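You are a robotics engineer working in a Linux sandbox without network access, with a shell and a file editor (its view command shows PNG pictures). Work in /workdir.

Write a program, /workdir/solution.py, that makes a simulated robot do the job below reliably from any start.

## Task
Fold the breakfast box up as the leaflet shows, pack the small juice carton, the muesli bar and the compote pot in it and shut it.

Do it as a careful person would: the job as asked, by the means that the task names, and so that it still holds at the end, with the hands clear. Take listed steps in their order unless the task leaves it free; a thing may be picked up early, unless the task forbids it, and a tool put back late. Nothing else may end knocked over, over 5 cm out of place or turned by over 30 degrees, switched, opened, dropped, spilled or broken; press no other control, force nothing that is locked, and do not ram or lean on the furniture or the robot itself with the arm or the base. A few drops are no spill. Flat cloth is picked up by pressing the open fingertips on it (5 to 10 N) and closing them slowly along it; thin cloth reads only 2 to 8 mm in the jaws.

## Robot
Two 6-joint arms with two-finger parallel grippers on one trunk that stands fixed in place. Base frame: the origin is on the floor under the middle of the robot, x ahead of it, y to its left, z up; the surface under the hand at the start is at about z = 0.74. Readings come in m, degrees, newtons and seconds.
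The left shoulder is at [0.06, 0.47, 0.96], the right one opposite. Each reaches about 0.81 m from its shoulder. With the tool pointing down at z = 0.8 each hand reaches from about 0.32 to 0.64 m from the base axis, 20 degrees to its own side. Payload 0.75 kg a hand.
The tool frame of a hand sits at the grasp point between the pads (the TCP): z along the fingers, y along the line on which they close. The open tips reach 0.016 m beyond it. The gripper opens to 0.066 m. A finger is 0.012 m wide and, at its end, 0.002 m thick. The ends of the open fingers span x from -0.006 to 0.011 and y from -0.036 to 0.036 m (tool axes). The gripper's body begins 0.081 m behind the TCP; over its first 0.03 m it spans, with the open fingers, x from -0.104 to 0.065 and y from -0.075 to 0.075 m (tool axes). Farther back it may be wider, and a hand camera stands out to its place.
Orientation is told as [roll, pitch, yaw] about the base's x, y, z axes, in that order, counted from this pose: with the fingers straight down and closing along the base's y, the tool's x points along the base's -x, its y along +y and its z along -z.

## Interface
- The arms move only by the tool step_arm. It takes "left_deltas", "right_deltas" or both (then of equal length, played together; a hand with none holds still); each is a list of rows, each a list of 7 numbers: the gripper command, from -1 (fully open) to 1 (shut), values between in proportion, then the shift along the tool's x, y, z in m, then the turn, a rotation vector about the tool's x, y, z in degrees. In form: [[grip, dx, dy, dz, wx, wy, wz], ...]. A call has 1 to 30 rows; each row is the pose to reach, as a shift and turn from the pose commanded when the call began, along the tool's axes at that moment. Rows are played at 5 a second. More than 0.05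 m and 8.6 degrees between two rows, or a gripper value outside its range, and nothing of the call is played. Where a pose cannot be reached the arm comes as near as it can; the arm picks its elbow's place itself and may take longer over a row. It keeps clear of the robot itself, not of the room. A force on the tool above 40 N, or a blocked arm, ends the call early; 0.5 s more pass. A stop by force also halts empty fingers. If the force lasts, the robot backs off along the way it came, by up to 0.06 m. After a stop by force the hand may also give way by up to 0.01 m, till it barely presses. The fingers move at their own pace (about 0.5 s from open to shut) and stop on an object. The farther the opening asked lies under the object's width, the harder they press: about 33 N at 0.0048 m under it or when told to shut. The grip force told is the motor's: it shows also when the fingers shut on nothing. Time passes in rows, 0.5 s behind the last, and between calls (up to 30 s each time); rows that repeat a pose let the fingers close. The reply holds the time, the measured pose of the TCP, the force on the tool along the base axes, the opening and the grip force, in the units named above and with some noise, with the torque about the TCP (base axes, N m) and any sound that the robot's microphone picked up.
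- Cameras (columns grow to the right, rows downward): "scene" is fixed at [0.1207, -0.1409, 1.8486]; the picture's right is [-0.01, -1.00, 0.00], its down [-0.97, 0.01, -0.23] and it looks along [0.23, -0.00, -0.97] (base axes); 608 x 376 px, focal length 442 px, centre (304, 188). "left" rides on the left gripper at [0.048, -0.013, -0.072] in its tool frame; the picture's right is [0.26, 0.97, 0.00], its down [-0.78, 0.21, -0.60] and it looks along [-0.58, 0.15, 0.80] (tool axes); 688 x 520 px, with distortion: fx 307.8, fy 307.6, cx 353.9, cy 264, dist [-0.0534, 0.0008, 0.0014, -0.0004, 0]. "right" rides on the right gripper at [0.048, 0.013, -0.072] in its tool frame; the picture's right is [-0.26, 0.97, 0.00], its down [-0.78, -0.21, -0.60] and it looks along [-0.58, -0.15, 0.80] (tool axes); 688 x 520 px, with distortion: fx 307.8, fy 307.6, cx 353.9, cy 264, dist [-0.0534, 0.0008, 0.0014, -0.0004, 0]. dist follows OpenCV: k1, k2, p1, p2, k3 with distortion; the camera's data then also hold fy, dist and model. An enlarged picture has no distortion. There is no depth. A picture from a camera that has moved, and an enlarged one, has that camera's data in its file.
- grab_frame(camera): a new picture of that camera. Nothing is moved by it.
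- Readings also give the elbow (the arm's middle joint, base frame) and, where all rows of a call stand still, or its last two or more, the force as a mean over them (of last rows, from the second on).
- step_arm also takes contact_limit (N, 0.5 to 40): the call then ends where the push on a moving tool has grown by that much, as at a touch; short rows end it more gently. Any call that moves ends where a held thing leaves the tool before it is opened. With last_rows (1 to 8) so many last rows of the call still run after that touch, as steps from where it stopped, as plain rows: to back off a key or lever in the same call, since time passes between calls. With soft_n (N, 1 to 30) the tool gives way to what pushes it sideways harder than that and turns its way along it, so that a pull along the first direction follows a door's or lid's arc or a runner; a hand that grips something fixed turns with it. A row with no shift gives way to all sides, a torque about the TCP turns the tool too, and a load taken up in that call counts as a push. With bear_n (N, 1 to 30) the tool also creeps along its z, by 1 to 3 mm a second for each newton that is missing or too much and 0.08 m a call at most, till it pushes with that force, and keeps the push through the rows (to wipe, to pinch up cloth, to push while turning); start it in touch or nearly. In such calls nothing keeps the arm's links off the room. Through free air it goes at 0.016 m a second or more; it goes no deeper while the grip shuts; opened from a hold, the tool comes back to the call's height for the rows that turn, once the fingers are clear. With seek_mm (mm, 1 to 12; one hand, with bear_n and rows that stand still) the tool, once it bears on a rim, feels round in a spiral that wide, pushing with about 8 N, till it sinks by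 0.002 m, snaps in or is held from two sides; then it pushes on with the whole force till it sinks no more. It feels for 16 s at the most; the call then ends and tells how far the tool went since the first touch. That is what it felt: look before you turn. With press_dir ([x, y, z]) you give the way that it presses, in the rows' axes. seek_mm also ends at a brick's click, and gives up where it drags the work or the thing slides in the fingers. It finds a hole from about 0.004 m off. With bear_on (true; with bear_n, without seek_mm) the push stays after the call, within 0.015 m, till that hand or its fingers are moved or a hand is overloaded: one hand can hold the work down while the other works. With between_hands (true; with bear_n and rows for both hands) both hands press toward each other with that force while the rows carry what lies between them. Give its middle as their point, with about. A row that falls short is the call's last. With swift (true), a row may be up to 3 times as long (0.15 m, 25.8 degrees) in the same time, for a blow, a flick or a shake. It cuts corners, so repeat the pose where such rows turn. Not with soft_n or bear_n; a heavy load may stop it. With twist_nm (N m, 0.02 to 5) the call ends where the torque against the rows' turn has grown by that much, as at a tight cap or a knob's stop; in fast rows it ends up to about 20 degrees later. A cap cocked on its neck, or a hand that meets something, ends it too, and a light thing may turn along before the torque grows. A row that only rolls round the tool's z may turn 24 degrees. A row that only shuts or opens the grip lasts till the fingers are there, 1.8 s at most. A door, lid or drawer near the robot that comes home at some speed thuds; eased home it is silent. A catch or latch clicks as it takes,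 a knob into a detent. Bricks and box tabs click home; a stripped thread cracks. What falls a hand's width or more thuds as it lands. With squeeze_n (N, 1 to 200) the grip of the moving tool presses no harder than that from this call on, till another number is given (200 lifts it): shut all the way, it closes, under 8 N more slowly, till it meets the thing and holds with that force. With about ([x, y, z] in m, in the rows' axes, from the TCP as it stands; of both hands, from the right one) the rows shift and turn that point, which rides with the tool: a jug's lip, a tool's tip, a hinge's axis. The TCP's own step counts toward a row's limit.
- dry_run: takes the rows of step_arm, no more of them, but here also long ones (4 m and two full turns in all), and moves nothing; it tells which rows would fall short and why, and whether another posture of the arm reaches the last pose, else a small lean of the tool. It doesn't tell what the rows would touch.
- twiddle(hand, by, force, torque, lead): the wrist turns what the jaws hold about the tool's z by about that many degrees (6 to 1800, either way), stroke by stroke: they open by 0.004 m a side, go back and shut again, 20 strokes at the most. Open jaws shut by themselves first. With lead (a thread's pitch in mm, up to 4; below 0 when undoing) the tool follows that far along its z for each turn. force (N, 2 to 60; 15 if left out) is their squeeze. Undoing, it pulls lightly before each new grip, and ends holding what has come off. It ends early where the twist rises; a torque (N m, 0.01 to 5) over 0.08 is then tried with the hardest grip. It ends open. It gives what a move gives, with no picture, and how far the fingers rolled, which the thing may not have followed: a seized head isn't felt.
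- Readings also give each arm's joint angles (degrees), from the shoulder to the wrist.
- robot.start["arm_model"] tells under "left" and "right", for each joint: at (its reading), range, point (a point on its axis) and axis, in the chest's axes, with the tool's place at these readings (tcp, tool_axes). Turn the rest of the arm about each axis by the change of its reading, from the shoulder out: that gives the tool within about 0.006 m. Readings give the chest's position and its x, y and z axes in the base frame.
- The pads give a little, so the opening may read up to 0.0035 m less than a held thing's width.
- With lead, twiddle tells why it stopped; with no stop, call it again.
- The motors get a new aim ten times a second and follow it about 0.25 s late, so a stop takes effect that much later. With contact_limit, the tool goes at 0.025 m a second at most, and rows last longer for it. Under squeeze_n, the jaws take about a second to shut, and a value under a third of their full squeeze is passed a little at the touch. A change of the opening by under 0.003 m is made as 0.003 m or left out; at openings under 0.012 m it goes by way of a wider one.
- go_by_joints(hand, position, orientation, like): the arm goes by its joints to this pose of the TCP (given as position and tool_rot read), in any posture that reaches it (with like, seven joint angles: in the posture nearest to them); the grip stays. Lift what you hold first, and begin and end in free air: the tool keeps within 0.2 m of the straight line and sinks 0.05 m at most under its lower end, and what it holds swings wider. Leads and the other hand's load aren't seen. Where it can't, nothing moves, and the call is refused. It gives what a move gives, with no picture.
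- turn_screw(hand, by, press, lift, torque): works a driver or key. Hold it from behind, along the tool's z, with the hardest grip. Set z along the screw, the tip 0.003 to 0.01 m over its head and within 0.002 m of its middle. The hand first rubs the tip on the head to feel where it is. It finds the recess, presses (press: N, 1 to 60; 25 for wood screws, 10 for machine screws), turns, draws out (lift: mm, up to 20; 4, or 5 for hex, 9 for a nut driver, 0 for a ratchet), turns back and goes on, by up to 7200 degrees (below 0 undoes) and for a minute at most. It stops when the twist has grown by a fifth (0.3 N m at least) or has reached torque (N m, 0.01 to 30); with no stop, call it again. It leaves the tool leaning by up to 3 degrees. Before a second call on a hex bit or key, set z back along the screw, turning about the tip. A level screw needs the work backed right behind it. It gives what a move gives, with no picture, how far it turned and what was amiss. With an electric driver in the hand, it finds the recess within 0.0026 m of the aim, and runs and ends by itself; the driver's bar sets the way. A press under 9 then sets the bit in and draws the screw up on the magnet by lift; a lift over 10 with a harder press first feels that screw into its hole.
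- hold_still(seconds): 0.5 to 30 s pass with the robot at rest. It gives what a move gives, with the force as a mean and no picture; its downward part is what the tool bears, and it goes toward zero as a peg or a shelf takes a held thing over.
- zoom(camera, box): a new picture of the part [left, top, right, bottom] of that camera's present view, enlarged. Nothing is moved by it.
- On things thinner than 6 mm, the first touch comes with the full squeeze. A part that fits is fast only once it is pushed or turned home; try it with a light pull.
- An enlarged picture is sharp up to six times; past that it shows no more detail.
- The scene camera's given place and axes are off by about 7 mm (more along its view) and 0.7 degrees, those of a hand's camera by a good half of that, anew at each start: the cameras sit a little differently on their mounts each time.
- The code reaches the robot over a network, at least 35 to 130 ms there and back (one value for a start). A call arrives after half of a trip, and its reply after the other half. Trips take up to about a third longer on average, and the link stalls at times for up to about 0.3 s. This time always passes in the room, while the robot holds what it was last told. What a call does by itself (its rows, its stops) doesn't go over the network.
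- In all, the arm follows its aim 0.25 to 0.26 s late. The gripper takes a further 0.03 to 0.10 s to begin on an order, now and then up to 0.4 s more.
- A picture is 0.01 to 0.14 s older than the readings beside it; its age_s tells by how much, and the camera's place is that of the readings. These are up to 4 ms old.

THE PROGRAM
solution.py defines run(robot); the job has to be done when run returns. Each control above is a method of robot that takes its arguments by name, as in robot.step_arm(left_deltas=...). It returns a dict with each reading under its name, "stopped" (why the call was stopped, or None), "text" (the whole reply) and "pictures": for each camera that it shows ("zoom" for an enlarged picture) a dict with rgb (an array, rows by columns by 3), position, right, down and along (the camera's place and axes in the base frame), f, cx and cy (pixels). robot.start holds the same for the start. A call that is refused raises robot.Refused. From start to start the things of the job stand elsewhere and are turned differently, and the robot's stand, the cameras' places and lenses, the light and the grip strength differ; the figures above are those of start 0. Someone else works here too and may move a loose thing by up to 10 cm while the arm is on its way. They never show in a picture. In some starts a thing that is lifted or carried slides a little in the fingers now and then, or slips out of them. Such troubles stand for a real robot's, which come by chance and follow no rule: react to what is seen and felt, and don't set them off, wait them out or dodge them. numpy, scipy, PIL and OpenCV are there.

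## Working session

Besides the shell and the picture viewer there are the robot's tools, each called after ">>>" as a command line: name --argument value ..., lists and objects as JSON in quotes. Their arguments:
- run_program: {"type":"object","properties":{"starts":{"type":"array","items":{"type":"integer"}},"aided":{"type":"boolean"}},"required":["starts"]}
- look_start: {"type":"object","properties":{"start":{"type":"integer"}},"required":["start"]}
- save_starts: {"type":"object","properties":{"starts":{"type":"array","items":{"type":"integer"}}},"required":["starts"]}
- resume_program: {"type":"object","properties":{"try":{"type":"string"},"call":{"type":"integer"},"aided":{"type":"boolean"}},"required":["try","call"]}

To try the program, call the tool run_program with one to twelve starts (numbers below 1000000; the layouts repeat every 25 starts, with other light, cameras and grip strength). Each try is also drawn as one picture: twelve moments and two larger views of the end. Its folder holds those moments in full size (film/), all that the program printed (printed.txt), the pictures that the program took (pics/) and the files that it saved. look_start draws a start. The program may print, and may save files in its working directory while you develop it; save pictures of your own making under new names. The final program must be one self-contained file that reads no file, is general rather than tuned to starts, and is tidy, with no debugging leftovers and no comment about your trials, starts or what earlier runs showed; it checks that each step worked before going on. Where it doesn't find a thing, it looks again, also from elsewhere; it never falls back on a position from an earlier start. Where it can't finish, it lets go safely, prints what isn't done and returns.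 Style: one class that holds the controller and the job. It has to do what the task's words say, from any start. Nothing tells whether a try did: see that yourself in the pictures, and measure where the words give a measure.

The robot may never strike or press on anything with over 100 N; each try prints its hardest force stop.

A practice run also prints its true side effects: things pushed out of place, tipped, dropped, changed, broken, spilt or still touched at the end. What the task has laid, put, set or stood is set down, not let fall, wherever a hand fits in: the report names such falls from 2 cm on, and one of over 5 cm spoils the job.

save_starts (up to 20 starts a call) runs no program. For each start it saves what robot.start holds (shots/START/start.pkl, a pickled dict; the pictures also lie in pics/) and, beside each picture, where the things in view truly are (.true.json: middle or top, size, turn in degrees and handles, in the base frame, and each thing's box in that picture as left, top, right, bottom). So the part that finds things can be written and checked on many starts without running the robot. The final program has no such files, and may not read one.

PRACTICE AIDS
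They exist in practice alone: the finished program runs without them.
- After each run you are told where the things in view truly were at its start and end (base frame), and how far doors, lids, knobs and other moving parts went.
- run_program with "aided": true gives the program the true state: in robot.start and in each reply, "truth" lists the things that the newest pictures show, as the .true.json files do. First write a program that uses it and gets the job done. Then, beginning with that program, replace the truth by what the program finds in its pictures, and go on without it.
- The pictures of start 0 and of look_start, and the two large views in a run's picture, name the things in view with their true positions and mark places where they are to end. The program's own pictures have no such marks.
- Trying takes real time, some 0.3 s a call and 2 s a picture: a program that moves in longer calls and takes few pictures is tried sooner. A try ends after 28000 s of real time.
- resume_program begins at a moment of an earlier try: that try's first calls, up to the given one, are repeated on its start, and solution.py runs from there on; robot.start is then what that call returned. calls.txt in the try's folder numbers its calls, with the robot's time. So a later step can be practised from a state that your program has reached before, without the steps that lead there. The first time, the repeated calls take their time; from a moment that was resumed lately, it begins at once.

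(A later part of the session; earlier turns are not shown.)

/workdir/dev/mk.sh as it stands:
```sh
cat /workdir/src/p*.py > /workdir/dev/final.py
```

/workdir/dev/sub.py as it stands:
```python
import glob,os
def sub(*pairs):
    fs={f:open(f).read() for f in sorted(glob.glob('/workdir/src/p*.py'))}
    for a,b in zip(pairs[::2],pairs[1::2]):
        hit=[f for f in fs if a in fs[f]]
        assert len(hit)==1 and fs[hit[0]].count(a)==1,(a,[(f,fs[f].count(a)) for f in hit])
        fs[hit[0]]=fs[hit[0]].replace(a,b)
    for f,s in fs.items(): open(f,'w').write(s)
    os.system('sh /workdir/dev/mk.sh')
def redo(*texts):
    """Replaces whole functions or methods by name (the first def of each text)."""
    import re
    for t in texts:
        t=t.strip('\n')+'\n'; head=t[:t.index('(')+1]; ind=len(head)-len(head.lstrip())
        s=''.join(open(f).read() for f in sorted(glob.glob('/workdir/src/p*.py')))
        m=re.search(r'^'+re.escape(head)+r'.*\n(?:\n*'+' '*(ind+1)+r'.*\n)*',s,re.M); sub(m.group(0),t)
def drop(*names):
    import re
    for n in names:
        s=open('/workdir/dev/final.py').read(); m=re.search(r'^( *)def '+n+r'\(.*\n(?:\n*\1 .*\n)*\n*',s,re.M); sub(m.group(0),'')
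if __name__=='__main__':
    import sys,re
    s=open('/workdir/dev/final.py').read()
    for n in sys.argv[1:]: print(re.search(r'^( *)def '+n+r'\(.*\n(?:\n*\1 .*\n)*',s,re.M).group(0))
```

```bash
cd /workdir; sed -n 140,166p runs/086_start405/calls.txt | tr '\n' ';'; echo; sed -n '/^#5/,/take_ear:11/p' runs/090_start405/log.txt | cut -c1-100; python dev/sub.py raise_flap fork move_fork calibrate fit_errors
```

```text
140 176.7 s step_arm;141 180.8 s step_arm;142 182.0 s step_arm;143 183.5 s step_arm;144 185.5 s step_arm;145 186.2 s step_arm;146 187.5 s step_arm;147 190.1 s step_arm;148 190.2 s zoom;149 190.2 s grab_frame;150 190.3 s grab_frame;151 194.0 s step_arm;152 199.0 s step_arm;153 200.1 s step_arm;154 200.9 s step_arm;155 201.7 s step_arm;156 202.8 s step_arm;157 208.8 s step_arm;158 211.5 s step_arm;159 212.3 s step_arm;160 213.1 s step_arm;161 214.4 s step_arm;162 215.6 s step_arm;163 216.4 s step_arm;164 217.1 s go_by_joints;165 218.4 s step_arm;166 219.7 s step_arm;
#5 fold_wall back try 0 call 148 t 190
. 149 stand_by:4 L(-251,38,135)e(0,-1,0)F(0,3,3)w0.0/19 R(249,43,135)e(0,-2,0)F(-1,-5,3)w0.0/19
. 150 pry_ear:5 R(129,79,33)e(0,-3,0)F(7,-7,3)w66/0
. 151 pry_ear:6 R(129,82,8)e(0,0,0)F(0,0,4)w66/0
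. 152 pry_ear:8 R(131,80,0)e(2,-2,-3)F(-3,2,20)w66/0
. 153 pry_ear:9grip R(133,81,0)e(3,-1,-2)F(2,0,19)w56/15 y-15
. 154 pry_ear:13 R(128,81,18)e(1,0,-1)F(13,-7,19)w52/6 Rbe39
. 155 pry_ear:14 R(127,83,22)e(1,2,4)F(16,-10,8)w65/0 x294 y-8 Rbe14
. 156 pry_ear:15 R(131,82,56)e(0,-1,-2)F(-18,11,-6)w66/0
. 157 stand_by:4 R(249,44,133)e(0,-2,-2)F(0,2,4)w66/0
O 14 (290,-10,-91) Rbe14 share 0.51 u1.4 err (1,1,0)
. 161 take_ear:10 R(160,89,38)e(0,-1,-1)F(3,-8,5)w24/0
. 162 take_ear:11 R(161,88,13)e(1,-2,-1)F(4,-7,6)w24/0
    def raise_flap(self, hand):
        """The holding hand tips the box so that a finger gets under the side flap and lays it over the ears."""
        holder = OTHER[hand]
        self.travel(hand, *self.fork(hand, 262, -20, 40, 42, 0))
        self.move_fork(hand, (238, -20, 6, 42, 0), step=15)
        self.settle(hand)
        (level, axes), edge = self.aim(holder), self.spot(holder, 105.7, 0, 0)
        tipping = turn(5 * np.cross(self.vector(hand, 1, 0, 0), UP))
        self.move(holder, (edge + tipping @ (self.pose(holder)[0] - edge) + 0.002 * UP, tipping @ axes, None), step=4)
        self.move_fork(hand, (210, -20, 6, 42, 0), (200, -20, 32, 42, 0, 64), step=10)
        self.move(holder, (level, axes, None), step=4)
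        self.press(holder, level, 5)
        self.move_fork(hand, (182, -20, 55, 42, 0, 64), (155, -20, 74, 42, 3, 64), (120, -20, 84, 42, 6, 64),
                       (92, -20, 80, 42, 10, 64), (86, -20, 70, 42, 10, 64), (90, -20, 66, 42, 10), step=10)

    def fork(self, hand, x, y, z, pitch=42, lean=8, gap=40):
        """A waypoint with the fingers one over the other, given by the lower and outer fingertip."""
        axes = self.tool(hand, 0, pitch, -90) @ about(1, -lean)
        outward = axes[:, 1] * np.sign(axes[:, 1] @ self.vector(hand, 1, 0, -1))
        return self.spot(hand, x, y, z) - outward * gap / 2000, axes, gap

    def move_fork(self, hand, *stages, **options):
        self.move(hand, *[self.fork(hand, *stage) for stage in stages], **options)

    def calibrate(self):
        """Measures the arms' and cameras' errors against the flat blank, which must lie still meanwhile."""
        self.errors = {camera: np.zeros(12) for camera in CAMERAS}
        self.rest(*HANDS)
        for hand in HANDS:
            self.anchor(hand)
        self.find_blank()
        self.rest(*HANDS)
        before = self.sight("scene")
        sightings = before.copy()
        for hand, side in SIDE.items():
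            for x, y, z, roll, pitch, yaw in SIGHTING_POSES:
                tip = np.array([x, self.box[1] / 1000 - side * y, z + 0.015 * self.tries])
                axes = about(0, side * roll) @ about(1, pitch) @ about(2, side * yaw) @ DOWNWARD
                self.go_to_look(hand, tip, axes)
                sightings += self.sight(hand)
                if sum(fit.hits for view, fit in sightings if view.camera == "scene") < 150:
                    sightings += self.sight("scene")
                self.fit_errors(sightings)
            self.stand_by(hand)
            sightings += self.sight(hand)
            self.fit_errors(sightings)
            self.rest(hand)
        self.scene_measured = any(view.camera == "scene" for view, _ in sightings)
        moved = any(np.linalg.norm(a.origin - b.origin) > 0.008 for (_, a), (_, b) in zip(before, self.sight("scene")))
        return not moved and all(sum(view.camera == hand for view, _ in sightings) >= 4 for hand in HANDS)

    def fit_errors(self, sightings):
        """Finds the errors of joints and cameras, and the blank's place, that explain these sightings."""
        floor = np.diag(np.repeat([0.0004, 0.0015], 3) ** 2)
        weights = [np.linalg.cholesky(np.linalg.inv(np.linalg.inv(fit.information) + floor)).T for _, fit in sightings]

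        def misfit(values):
            errors = dict(zip(CAMERAS, values[3:].reshape(3, 12)))
            parts = [(values[:3] - self.box[:3]) / [40, 40, 5], values[3:] / USUAL_ERRORS.ravel()]
            for (view, fit), weight in zip(sightings, weights):
                place, axes = self.camera_pose(view, errors[view.camera])
                swing = axes.T @ about(2, values[2]) @ fit.axes.T
                shift = (swing @ (fit.middle - fit.origin) + (np.r_[values[:2] / 1000, TABLE] - place) @ axes
                         - fit.middle)
                parts.append(weight @ np.r_[shift, np.radians(turn_of(swing))])
            return np.concatenate(parts)

        values = least_squares(misfit, np.concatenate([self.box[:3], *self.errors.values()]), loss="soft_l1", f_scale=2,
                               ftol=1e-4).x
        self.box[:3], self.errors = values[:3], dict(zip(CAMERAS, values[3:].reshape(3, 12)))
```

```bash
cd /workdir; python dev/sub.py take_ear raise_flap press pose
```

```text
    def take_ear(self, wall):
        """The left hand holds the floor down, the right one pinches the wall's ear."""
        end, angle = END[wall], self.angle(wall)
        if angle < 12:
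            tip, axes, _ = self.by_ear(wall, 0)
            way = np.array([*(self.spot("right", x, end * 90, 5) for x in (168, 148)), tip - 0.014 * axes[:, 2], tip])
            way += self.vector("right", -0.008, 0, 0.009)
        else:
            tip, axes, _ = self.by_ear(wall, angle, self.angle(f"right {wall} ear"))
            way = [tip - 0.045 * axes[:, 2], tip]
        self.travel("right", way[0] + 0.025 * UP, axes, 24)
        self.move("right", (way[0], None, None), step=12)
        self.settle("right")
        if angle < 70:
            upright = self.tool("left", 0, 60) if wall == "back" else self.tool("left", 10, 62, 90)
            self.pin("left", self.spot("left", 0, 5 * end, 2.5 + np.abs(upright[2, :2]) @ [5.7, 2]), upright, 12)
        self.move("right", *[(point, None, None) for point in way[1:]], step=10)
        self.grip("right", 0, squeeze=10)
        self.holds["right"] = "ear"

    def raise_flap(self, hand):
        """The holding hand tips the box so that a finger gets under the side flap and lays it over the ears."""
        holder = OTHER[hand]
        self.travel(hand, *self.fork(hand, 262, -20, 40, 42, 0))
        self.move_fork(hand, (238, -20, 6, 42, 0), step=15)
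        self.settle(hand)
        (level, axes), edge = self.aim(holder), self.spot(holder, 105.7, 0, 0)
        tipping = turn(5 * np.cross(self.vector(hand, 1, 0, 0), UP))
        self.move(holder, (edge + tipping @ (self.pose(holder)[0] - edge) + 0.002 * UP, tipping @ axes, None), step=4)
        self.move_fork(hand, (210, -20, 6, 42, 0), (200, -20, 32, 42, 0, 64), step=10)
        self.move(holder, (level, axes, None), step=4)
        self.press(holder, level, 5)
        self.move_fork(hand, (182, -20, 55, 42, 0, 64), (155, -20, 74, 42, 3, 64), (120, -20, 84, 42, 6, 64),
                       (92, -20, 80, 42, 10, 64), (86, -20, 70, 42, 10, 64), (90, -20, 66, 42, 10), step=10)

    def press(self, hand, tip, force, step=3, **options):
        rows = self.route(hand, (tip, None, None), step=step)
        self.play({hand: rows + rows[-1:] * (3 - len(rows))}, {hand: -force * UP}, pressing=True, **options)

    def pose(self, hand):
        return tip_pose(hand, self.joints(hand) + self.errors[hand][:6])
```

```bash
cd /workdir; cmp solution.py dev/final_085.py && echo same; cmp dev/final.py dev/final_085.py && echo same2; cat dev/sub.py; wc -l src/*.py
```

```text
same
same2
import glob,os
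def sub(*pairs):
    fs={f:open(f).read() for f in sorted(glob.glob('/workdir/src/p*.py'))}
    for a,b in zip(pairs[::2],pairs[1::2]):
        hit=[f for f in fs if a in fs[f]]
        assert len(hit)==1 and fs[hit[0]].count(a)==1,(a,[(f,fs[f].count(a)) for f in hit])
        fs[hit[0]]=fs[hit[0]].replace(a,b)
    for f,s in fs.items(): open(f,'w').write(s)
    os.system('sh /workdir/dev/mk.sh')
def redo(*texts):
    """Replaces whole functions or methods by name (the first def of each text)."""
    import re
    for t in texts:
        t=t.strip('\n')+'\n'; head=t[:t.index('(')+1]; ind=len(head)-len(head.lstrip())
        s=''.join(open(f).read() for f in sorted(glob.glob('/workdir/src/p*.py')))
        m=re.search(r'^'+re.escape(head)+r'.*\n(?:\n*'+' '*(ind+1)+r'.*\n)*',s,re.M); sub(m.group(0),t)
def drop(*names):
    import re
    for n in names:
        s=open('/workdir/dev/final.py').read(); m=re.search(r'^( *)def '+n+r'\(.*\n(?:\n*\1 .*\n)*\n*',s,re.M); sub(m.group(0),'')
if __name__=='__main__':
    import sys,re
    s=open('/workdir/dev/final.py').read()
    for n in sys.argv[1:]: print(re.search(r'^( *)def '+n+r'\(.*\n(?:\n*\1 .*\n)*',s,re.M).group(0))
  310 src/p1_geometry.py
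  372 src/p2_vision.py
  473 src/p3_control.py
  690 src/p4_job.py
 1845 total
```

```bash
cd /workdir; cat src/p3_control.py
```

```text
# ---------------------------------------------------------------------------------------------------- the job

CAMERAS = HANDS + ("scene",)
REST = {hand: np.array([0.27, -0.49 * side, 0.93]) for hand, side in SIDE.items()}
# How far off a camera's data may be: its arm's six joints, its place (mm) and its axes.
USUAL_ERRORS = np.array([[1.2, 0.8, 0.8, 3, 1.5, 3] + [shift] * 3 + [swing] * 3
                         for shift, swing in ((4, 0.35), (4, 0.35), (10, 0.6))])
# Poses over the flat blank: x, distance from its middle to the hand's side, z, roll, pitch, yaw.
SIGHTING_POSES = [(0.38, 0.14, 0.89, 10, 0, 0), (0.36, 0.16, 0.85, 40, -10, -20), (0.33, 0.08, 0.85, 25, -15, 30),
                  (0.36, 0.10, 0.86, 5, 5, 90), (0.40, 0.02, 0.85, 40, -15, 70), (0.42, 0.10, 0.84, 20, 10, 0)]
# Poses from which a hand's camera looks over the table: x, distance to the hand's side, yaw, tilt.
SURVEY_POSES = [(0.42, 0.36, 10, 28), (0.30, 0.42, 0, 0), (0.40, 0.52, -10, 25), (0.36, 0.2, 20, 10),
                (0.33, 0.07, 40, 0)]
SEARCH_MIDDLE = np.r_[330.0, -30, -90, np.zeros(len(STATE) - 3)]  # the flat blank is sought all round this state
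WORK_ROOM = 0.385  # this far to each side the hands come down to the table as they fold
PARKING = [(x, y) for y in (0.46, 0.42, 0.52, 0.58) for x in (0.33, 0.46, 0.40, 0.52, 0.57)]
GRASP_HEIGHT = {"bar": 4, "juice": 18, "pot": 22}
PACKED = {"bar": (-32, 31, 12, 20), "juice": (-33, -20, 25, -15), "pot": (54, 6, 24, 0)}  # fingertips' X, Y, z, lean
END = {"back": 1, "front": -1}
LID_BACK = -34
TUCK_RANGE = (0, 76)  # where the tuck flap can be at rest
SHUTTING_PLACE = (357, -15, -90)
CORNER_GRIP = 36
# A wall's angle as it is folded by its ear, the ear's angle there, and the slant of the fingers on the ear.
WALL_STROKE = np.array([(0, 42, 8), (15, 40, 16), (30, 35, 25), (45, 28, 33), (60, 22, 40), (80, 14, 43), (110, -3, 43),
                        (148, -24, 43), (156, -33, 43)])


class BreakfastPacker:
    """A waypoint is (place of the fingertips, tool axes, gap in mm); None keeps the value before it."""

    def __init__(self, robot):
        self.robot, self.reply = robot, robot.start
        self.errors = {camera: np.zeros(12) for camera in CAMERAS}
        self.goal, self.command, self.trend, self.trim, self.mount = {}, {}, {}, {}, {}
        self.gap = dict.fromkeys(HANDS, OPEN)
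        self.holds = dict.fromkeys(HANDS)
        self.take_over()
        for hand in HANDS:
            view, (tcp, axes) = make_view(robot.start["pictures"][hand]), self.command[hand]
            self.mount[hand] = ((view.place - tcp) @ axes, axes.T @ view.axes)
        self.scene = robot.start["pictures"]["scene"]
        self.scene_measured = False
        self.box = SEARCH_MIDDLE.copy()
        self.leaflet = np.zeros((0, 3))
        self.goods = {}
        self.table_ends = self.grasp = None
        self.clicks = self.tries = 0

    # ------------------------------------------------------------------------------------------------ moving

    def call(self, name, **arguments):
        reply = getattr(self.robot, name)(**arguments)
        if "left_position" in reply:
            self.reply = reply
        self.clicks += reply["text"].count("click")
        return reply

    def joints(self, hand):
        """The joint readings, sharpened by the finer reading of the tool's place."""
        q = np.delete(self.reply[f"{hand}_joint angles"], 2)
        axes = Rotation.from_euler("xyz", self.reply[f"{hand}_tool_rot"], degrees=True).as_matrix() @ DOWNWARD
        finer = joints_for(hand, np.array(self.reply[f"{hand}_position"]), axes, q) if q[2] > 20 else q
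        return finer if np.abs(finer - q).max() < 0.5 else q

    def pose(self, hand):
        return tip_pose(hand, self.joints(hand) + self.errors[hand][:6])

    def aim(self, hand):
        return tip_pose(hand, self.goal[hand] + self.errors[hand][:6])

    def width(self, hand):
        return 1000 * self.reply[f"{hand}_width"]

    def check_pinch(self, hand):
        if not 0.3 < self.width(hand) < 9:
            raise RuntimeError(f"the card is not between the {hand} hand's fingers")

    def take_over(self):
        """Goes on from where the hands are, as the robot does after a stop."""
        for hand in HANDS:
            self.goal[hand] = self.joints(hand)
            self.command[hand] = arm(hand, self.goal[hand])[:2]
            self.trend[hand], self.trim[hand] = np.zeros(6), np.zeros(6)

    def solve(self, hand, tip, axes, gap):
        """The joint readings at which the fingertips truly are at this waypoint."""
        q = joints_for(hand, tip - axes @ TIP, axes) - self.errors[hand][:6]
        if np.any((q < JOINT_RANGE[:, 0]) | (q > JOINT_RANGE[:, 1])):
            raise RuntimeError(f"a pose is beyond the {hand} arm's joints")
        if headroom(tip, axes, gap) < 0:
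            raise RuntimeError(f"the {hand} hand would meet the table or the robot")
        return q

    def solve_nearly(self, hand, tip, axes, gap):
        """Like solve, but a waypoint that is just out of bounds gives way by some millimetres or degrees of roll."""
        ways = [(0, 1), (0, -1), (unit(REST[hand] - tip), 0), (AHEAD, 0), (UP, 0)]
        for give, (way, roll) in product(range(6), ways):
            with suppress(RuntimeError):
                return self.solve(hand, tip + 0.003 * give * way, axes @ about(2, give * roll), gap)
        raise RuntimeError(f"the {hand} hand cannot take a pose that is needed")

    def reaches(self, hand, *waypoints, easily=True):
        """Whether the arm gets to these waypoints; easily, with room to spare in its joints."""
        try:
            postures = [self.solve(hand, *waypoint) for waypoint in waypoints]
        except RuntimeError:
            return False
        return not easily or all(q[4] > LEAST_BEND and max(abs(q[3]), abs(q[5])) < 165
                                 and np.linalg.norm((arm(hand, q)[3] - shoulder(hand))[:2]) > LEAST_REACH
                                 for q in postures)

    def within_reach(self, hand, tip, axes, easily=True):
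        """The first place from this one toward the hand's rest that it reaches with these axes."""
        places = (tip + share * (REST[hand] - tip) for share in np.arange(0, 1, 0.02))
        return next((place for place in places
                     if self.reaches(hand, (place, axes, self.gap[hand]), easily=easily)), tip)

    def route(self, hand, *waypoints, step=30):
        """Rows about step mm apart on straight lines through the waypoints."""
        rows, start = [], (*self.aim(hand), self.gap[hand])
        for waypoint in waypoints:
            end = [old if new is None else new for old, new in zip(start, waypoint)]
            shift, swing = end[0] - start[0], turn_of(start[1].T @ end[1])
            count = int(max(np.linalg.norm(shift) * 1000 / step, np.linalg.norm(swing) / min(step / 2, 7))) + 1
            rows += [(start[0] + shift * k / count, start[1] @ turn(swing * k / count), end[2])
                     for k in range(1, count + 1)]
            start = end
        return rows

    def orders(self, hand, rows, push, pressing):
        """The commands that make up for sag and friction along these rows and add a push (N)."""
        q, trend = self.goal[hand], self.trend[hand]
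        if np.abs(self.joints(hand) - q).max() < 1.5 and not self.trim[hand].any():
            q = self.joints(hand)
        orders = [(*self.command[hand], self.gap[hand])]
        for k, row in enumerate(rows):
            before, q = q, self.solve_nearly(hand, *row)
            force = push * min((k + 1) / 3, 1) if pressing else push
            motion, levers = q - before, jacobian(hand, q)
            if pressing and np.any(push):
                trend, motion = 0, np.degrees(np.linalg.solve(levers, np.r_[0.005 * unit(push), 0, 0, 0]))
            trend = np.clip(np.where(motion * trend < 0, 0, trend) + motion / (JOINT_LAG / 2 + 0.05), -1, 1)
            ahead = JOINT_LAG * trend - sag(hand, q) + np.degrees(force @ levers[:3] / JOINT_STIFFNESS)
            orders.append((*arm(hand, q + ahead + self.trim[hand])[:2], row[2]))
        return orders, q, trend

    def play(self, routes, pushes=None, pressing=False, **options):
        """Plays the rows of one hand or both. A stop raises an error."""
        length = max(map(len, routes.values()))
        plans = {hand: self.orders(hand, rows + rows[-1:] * (length - len(rows)), (pushes or {}).get(hand, 0 * UP),
                                   pressing) for hand, rows in routes.items()}
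        steps = {hand: [(a, b[0] - a[0], turn_of(a[1].T @ b[1]), b[2]) for a, b in zip(plan[0], plan[0][1:])]
                 for hand, plan in plans.items()}
        parts = np.max([[int(max(np.linalg.norm(shift) / 0.048, np.linalg.norm(swing) / 8.4)) + 1
                         for _, shift, swing, _ in own] for own in steps.values()], axis=0)
        orders = {hand: [(a[0] + shift * k / count, a[1] @ turn(swing * k / count), gap)
                         for (a, shift, swing, gap), count in zip(own, parts) for k in range(1, count + 1)]
                  for hand, own in steps.items()}
        for first in range(0, parts.sum(), 30):
            deltas = {}
            for hand, own in orders.items():
                tcp, axes = self.command[hand]
                deltas[f"{hand}_deltas"] = [
                    np.r_[1 - 2 * gap / OPEN, (place - tcp) @ axes, turn_of(axes.T @ to)].tolist()
                    for place, to, gap in own[first:first + 30]]
            text = self.drive("step_arm", **deltas, **options)
            for hand, own in orders.items():
                *self.command[hand], self.gap[hand] = own[first:first + 30][-1]
                if f"{hand} hand out of reach" in text:
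                    self.command[hand] = arm(hand, self.joints(hand) - sag(hand, self.joints(hand)))[:2]
                    self.anchor(hand)
        for hand, plan in plans.items():
            _, self.goal[hand], self.trend[hand] = plan

    def drive(self, name, **arguments):
        reply = self.call(name, **arguments)
        if reply["stopped"]:
            self.take_over()
            raise RuntimeError(reply["stopped"])
        return reply["text"]

    def move(self, hand, *waypoints, step=30, push=0 * UP, **options):
        self.play({hand: self.route(hand, *waypoints, step=step)}, {hand: push}, **options)

    def shift(self, hand, by, **options):
        """Moves the hand from where it truly is by this much (mm), as far as it reaches."""
        tip = self.within_reach(hand, self.pose(hand)[0] + by / 1000, self.aim(hand)[1], easily=False)
        self.move(hand, (tip, None, None), **options)

    def press(self, hand, tip, force, step=3, **options):
        rows = self.route(hand, (tip, None, None), step=step)
        self.play({hand: rows + rows[-1:] * (3 - len(rows))}, {hand: -force * UP}, pressing=True, **options)

    def settle(self, hand):
        """In free air, works off what the hand is left away from its aim."""
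        for _ in range(3):
            if np.linalg.norm(self.pose(hand)[0] - self.aim(hand)[0]) < 0.002:
                return
            left_over = self.goal[hand] - self.joints(hand)
            self.trim[hand] += 0.8 * left_over
            reversing = (left_over * self.trend[hand] < 0) & (np.abs(left_over) > 0.15)
            self.trend[hand] = np.where(reversing, np.sign(left_over) / 2, self.trend[hand])
            self.move(hand, (None, None, None))

    def grip(self, hand, gap, squeeze=200):
        self.gap[hand] = gap
        self.drive("step_arm", squeeze_n=squeeze, **{f"{hand}_deltas": [[1 - 2 * gap / OPEN] + [0.0] * 6] * 3})

    def wait(self, seconds):
        self.call("hold_still", seconds=seconds)

    def obstacles(self, hand):
        """Points on the box, the goods, the leaflet and the other hand."""
        tip, axes = self.aim(OTHER[hand])
        points = [box_points(self.box), hand_points(self.gap[OTHER[hand]]) @ axes.T + tip]
        return np.vstack(points + [article_points(*article) for article in self.goods.items()] + [self.leaflet])

    def detour(self, hand, tip, axes, gap):
        """Rows that lead to a waypoint by the joints, as far around the obstacles as is needed."""
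        gap = self.gap[hand] if gap is None else gap
        start, end = self.goal[hand], self.solve_nearly(hand, tip, axes, gap)
        home = joints_for(hand, np.array([0.33, -0.38 * SIDE[hand], 0.85]), DOWNWARD)
        obstacles, widest = self.obstacles(hand), max(gap, self.gap[hand])
        enough = min(20, clearance(*self.aim(hand), widest, obstacles) - 2, clearance(tip, axes, widest, obstacles) - 2)
        share = np.linspace(0, 1, 201)[:, None]
        bulge, choices = np.clip(4 * np.minimum(share, 1 - share), 0, 1), []
        for homeward, upward in ((0, 0), (0, 6), (0.3, 0), (0.3, 8), (0.7, 0), (0, 16), (1, 0), (1, 14)):
            path = start + (end - start) * np.clip(1.6 * share - 0.3, 0, 1)
            path[:, :3] += bulge * (homeward * (home - path)[:, :3] - [0, upward, 0])
            spent = np.cumsum(np.r_[0, np.abs(np.diff(path, axis=0) / [4, 4, 5, 7, 7, 8]).max(1) + 1e-9])
            picks = np.minimum(np.searchsorted(spent, np.linspace(0, spent[-1], int(spent[-1]) + 2)[1:]), 200)
            rows = [(*tip_pose(hand, q + self.errors[hand][:6]), gap) for q in path[picks]]
            choices.append((min(clearance(*row[:2], widest, obstacles) for row in rows), rows))
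            if choices[-1][0] >= enough:
                break
        self.trim[hand] = np.zeros(6)
        return max(choices, key=lambda choice: choice[0])[1]

    def travel(self, hand, tip, axes, gap=None):
        self.play({hand: self.detour(hand, tip, axes, gap)})

    def go_to_look(self, hand, tip, axes):
        """Takes the open hand as near to this pose as it reaches, and lets it come to rest."""
        self.travel(hand, self.within_reach(hand, tip, axes), axes, OPEN)
        self.wait(0.5)

    def rest(self, *hands, outward=0.0):
        self.play({hand: self.detour(hand, REST[hand] - [0, outward * SIDE[hand], 0], DOWNWARD, OPEN)
                   for hand in hands})

    def anchor(self, hand):
        """Orders the present command as an absolute pose, so that the steps after it count from a known one."""
        tcp, axes = self.command[hand]
        angles = Rotation.from_matrix(axes @ DOWNWARD).as_euler("xyz", degrees=True)
        self.drive("go_by_joints", hand=hand, position=tcp.tolist(), orientation=angles.tolist(),
                   like=list(self.reply[f"{hand}_joint angles"]))

    def let_go(self, hand, gap=40, back=55):
        self.shift(hand, 0 * UP)
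        self.grip(hand, gap)
        self.holds[hand] = None
        self.shift(hand, -back * self.aim(hand)[1][:, 2])

    def withdraw(self):
        """After trouble: sets down what is carried, lets go, and draws both hands back as far as they can."""
        for hand in sorted(HANDS, key=lambda hand: self.holds[hand] is not None):
            for _ in range(3):
                with suppress(RuntimeError, self.robot.Refused):
                    if self.holds[hand] in GOODS and self.carries(hand):
                        self.shift(hand, 1000 * max(TABLE + 0.1 - self.pose(hand)[0][2], 0) * UP, step=15)
                        self.park(hand)
                    elif self.pose(hand)[0][2] < 0.95:
                        self.let_go(hand, min(self.width(hand) + 16, OPEN), 70)
                        self.shift(hand, 25 * UP)
                    self.holds[hand] = None
                    self.anchor(hand)
                    break

    # ------------------------------------------------------------------------------------------------ the box frame

    def angle(self, crease):
        return self.box[STATE.index(crease)]

    def vector(self, hand, x, y, z):
        return about(2, self.box[2]) @ [SIDE[hand] * x, y, z]

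    def spot(self, hand, x, y, z):
        return (np.r_[self.box[:2], 1000 * TABLE] + self.vector(hand, x, y, z)) / 1000

    def tool(self, hand, azimuth, pitch, roll=0, lean=0):
        """Axes of a tool that comes from its side (azimuth above 0: from the front), camera up, leant toward -Y."""
        side = SIDE[hand]
        return (about(2, self.box[2]) @ about(0, lean) @ about(2, 90 - side * (90 + azimuth)) @ about(1, -90 - pitch)
                @ about(2, side * roll))

    def at(self, hand, x, y, z, axes=None, gap=None):
        return self.spot(hand, x, y, z), axes, gap

    def on_panel(self, hand, name, angles, x, y, above=0):
        """A point of the blank and its panel's axes, with the creases from the floor to that panel at these angles."""
        state, crease = self.box.copy(), name
        for angle in angles[::-1]:
            state[STATE.index(crease)], crease = angle, PANELS[crease][0]
        axes, origin = (part[0, NAMES.index(name)] for part in panel_frames(state))
        return (origin + axes @ [SIDE[hand] * x, y, above]) / 1000, axes

    # ------------------------------------------------------------------------------------------------ seeing

    def camera_pose(self, view, errors):
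        """Where a picture was truly taken from, given its camera's errors."""
        place, axes = view.mount
        place, axes = place + errors[6:9] / 1000, turn(errors[9:]) @ axes
        if view.camera == "scene":
            return place, axes
        tcp, tool = arm(view.camera, view.joints + errors[:6])[:2]
        return tcp + tool @ place, tool @ axes

    def view_of(self, camera, picture):
        view = make_view(picture)
        view.camera, view.mount = camera, self.mount.get(camera, (view.place, view.axes))
        view.joints = self.joints(camera) if camera in HANDS else None
        view.place, view.axes = self.camera_pose(view, self.errors[camera])
        return view

    def look(self, camera, points=None):
        """A new picture with the robot blanked out; given points, enlarged to them."""
        if points is None:
            view = self.view_of(camera, self.call("grab_frame", camera=camera)["pictures"][camera])
        else:
            frame = frame_around(self.view_of(camera, self.scene), points)
            view = self.view_of(camera, self.call("zoom", camera=camera, box=frame)["pictures"]["zoom"])
        hide(view, [PLATE], 2)
        for hand in HANDS:
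            tip, axes = self.pose(hand)
            pieces = hand_pieces(self.width(hand)) @ axes.T + tip
            if hand == camera:
                hide(view, pieces[:FINGER_PIECES], 10)
            else:
                hide(view, [*pieces, *arm_pieces(hand, self.joints(hand) + self.errors[hand][:6])], 2)
        return view

    def survey(self):
        """Pictures of the whole table: from the scene camera, then from the hands."""
        self.rest(*HANDS)
        yield self.look("scene")
        for side in (-1, 1):
            yield self.look("scene", np.array(list(product((0.2, 0.8), (-0.1 * side, 0.6 * side), [TABLE]))))
        for hand in HANDS[::-1]:
            for x, y, yaw, tilt in SURVEY_POSES:
                axes = about(2, SIDE[hand] * yaw) @ about(1, -tilt) @ DOWNWARD
                self.go_to_look(hand, np.array([x, -SIDE[hand] * y, 1.0]), axes)
                yield self.look(hand)
            self.rest(hand)

    def find_blank(self):
        """Searches the table for the flat blank until a picture shows it clearly; after trouble, more clearly."""
        fits = []
        for view in self.survey():
            state = search_box([view], SEARCH_MIDDLE, carried_by("floor"), 220, 65)
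            fits.append(refine_box([view], state, np.r_[30, 30, 10, np.full(len(STATE) - 3, 0.01)]))
            if fits[-1].merit > 20 + 30 * self.tries:
                break
        best = max(fits, key=lambda fit: fit.merit)
        if best.merit < 0:
            raise RuntimeError("the flat box is not in sight")
        self.box = best.state

    def sight(self, camera):
        """A picture of the flat blank and the blank's pose in it, in a list that is empty if the fit is poor."""
        view = self.look(camera, box_points(self.box) if camera == "scene" else None)
        axes, origin = view.axes.T @ about(2, self.box[2]), (self.spot("right", 0, 0, 0) - view.place) @ view.axes
        fits = [sight_blank(view, axes, origin, (70, 40, 24, 12, 6, 3, 3)[first:]) for first in (3, 1, 0)]
        good = [(view, fit) for fit in fits if fit and fit.hits > 60 and fit.share > 0.6]
        return sorted(good, key=lambda sighting: -sighting[1].hits)[:1]

    def fit_errors(self, sightings):
        """Finds the errors of joints and cameras, and the blank's place, that explain these sightings."""
        floor = np.diag(np.repeat([0.0004, 0.0015], 3) ** 2)
        weights = [np.linalg.cholesky(np.linalg.inv(np.linalg.inv(fit.information) + floor)).T for _, fit in sightings]

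        def misfit(values):
            errors = dict(zip(CAMERAS, values[3:].reshape(3, 12)))
            parts = [(values[:3] - self.box[:3]) / [40, 40, 5], values[3:] / USUAL_ERRORS.ravel()]
            for (view, fit), weight in zip(sightings, weights):
                place, axes = self.camera_pose(view, errors[view.camera])
                swing = axes.T @ about(2, values[2]) @ fit.axes.T
                shift = (swing @ (fit.middle - fit.origin) + (np.r_[values[:2] / 1000, TABLE] - place) @ axes
                         - fit.middle)
                parts.append(weight @ np.r_[shift, np.radians(turn_of(swing))])
            return np.concatenate(parts)

        values = least_squares(misfit, np.concatenate([self.box[:3], *self.errors.values()]), loss="soft_l1", f_scale=2,
                               ftol=1e-4).x
        self.box[:3], self.errors = values[:3], dict(zip(CAMERAS, values[3:].reshape(3, 12)))

    def calibrate(self):
        """Measures the arms' and cameras' errors against the flat blank, which must lie still meanwhile."""
        self.errors = {camera: np.zeros(12) for camera in CAMERAS}
        self.rest(*HANDS)
        for hand in HANDS:
            self.anchor(hand)
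        self.find_blank()
        self.rest(*HANDS)
        before = self.sight("scene")
        sightings = before.copy()
        for hand, side in SIDE.items():
            for x, y, z, roll, pitch, yaw in SIGHTING_POSES:
                tip = np.array([x, self.box[1] / 1000 - side * y, z + 0.015 * self.tries])
                axes = about(0, side * roll) @ about(1, pitch) @ about(2, side * yaw) @ DOWNWARD
                self.go_to_look(hand, tip, axes)
                sightings += self.sight(hand)
                if sum(fit.hits for view, fit in sightings if view.camera == "scene") < 150:
                    sightings += self.sight("scene")
                self.fit_errors(sightings)
            self.stand_by(hand)
            sightings += self.sight(hand)
            self.fit_errors(sightings)
            self.rest(hand)
        self.scene_measured = any(view.camera == "scene" for view, _ in sightings)
        moved = any(np.linalg.norm(a.origin - b.origin) > 0.008 for (_, a), (_, b) in zip(before, self.sight("scene")))
        return not moved and all(sum(view.camera == hand for view, _ in sightings) >= 4 for hand in HANDS)

    def find_table(self):
        views = []
        for outward in (0.11 - 0.03 * self.tries, 0):
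            self.rest(*HANDS, outward=outward)
            views += map(self.look, HANDS)
        self.table_ends = find_table_ends(views + [self.look("scene")])
        return bool(self.table_ends)

    def look_around(self):
        """Looks for the leaflet and for the goods whose places are not known; after trouble, more thoroughly."""
        scores = dict.fromkeys(GOODS.keys() - self.goods.keys(), 0.42)
        for view in self.survey():
            for name in scores:
                article = find_article(view, name, (0.2, -0.66), (0.82, 0.6), 3)
                if article.score > scores[name]:
                    self.goods[name], scores[name] = article, article.score
            scores = {name: score for name, score in scores.items() if score < 0.52 + 0.1 * self.tries}
            if not len(self.leaflet) and (place := find_leaflet(view)) is not None:
                self.leaflet = leaflet_points(place)
            if len(self.leaflet) and not scores:
                break
        self.rest(*HANDS)
        return len(self.goods) == len(GOODS)

    def stand_by(self, *hands, high=False):
        """Takes the hands to the box's sides, from where their cameras see it; from high up, its open lid too."""
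        height, pitch, gap = (0.22, 12, OPEN) if high else (0.135, 30, None)
        middle = np.r_[np.clip(self.box[:2] / 1000, (0.33, -0.15), (0.42, 0.15)), TABLE + height]
        self.play({hand: self.detour(hand, middle - [0, 0.25 * SIDE[hand], 0],
                                     about(2, -90 - self.box[2]) @ self.tool(hand, 0, pitch), gap) for hand in hands})

    def observe(self, creases=(), shift=12):
        """Measures the box anew. Creases maps those that have been worked on to the range that each may lie in."""
        creases = dict(creases)
        for name, limits in creases.items():
            self.box[STATE.index(name)] = np.mean(limits)
        for effort, enough in enumerate((0.33, 0.39, 0.30, 0.285)):
            free = [hand for hand in HANDS if not self.holds[hand]]
            if effort > 1 and free:
                self.stand_by(*free, high=effort > 2)
            if effort != 1:
                framed = box_points(self.box) if effort < 3 else None
                views = [self.look("scene", framed)] if self.scene_measured else []
                views += map(self.look, HANDS)
            fit = track_box(views, self.box, creases, 120 if effort else shift)
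            if fit.share > enough and max(fit.unsure[[0, 1, 2, *map(STATE.index, creases)]]) < 4 + effort:
                self.box = fit.state
                return
        raise RuntimeError("the box does not look as it should")
```

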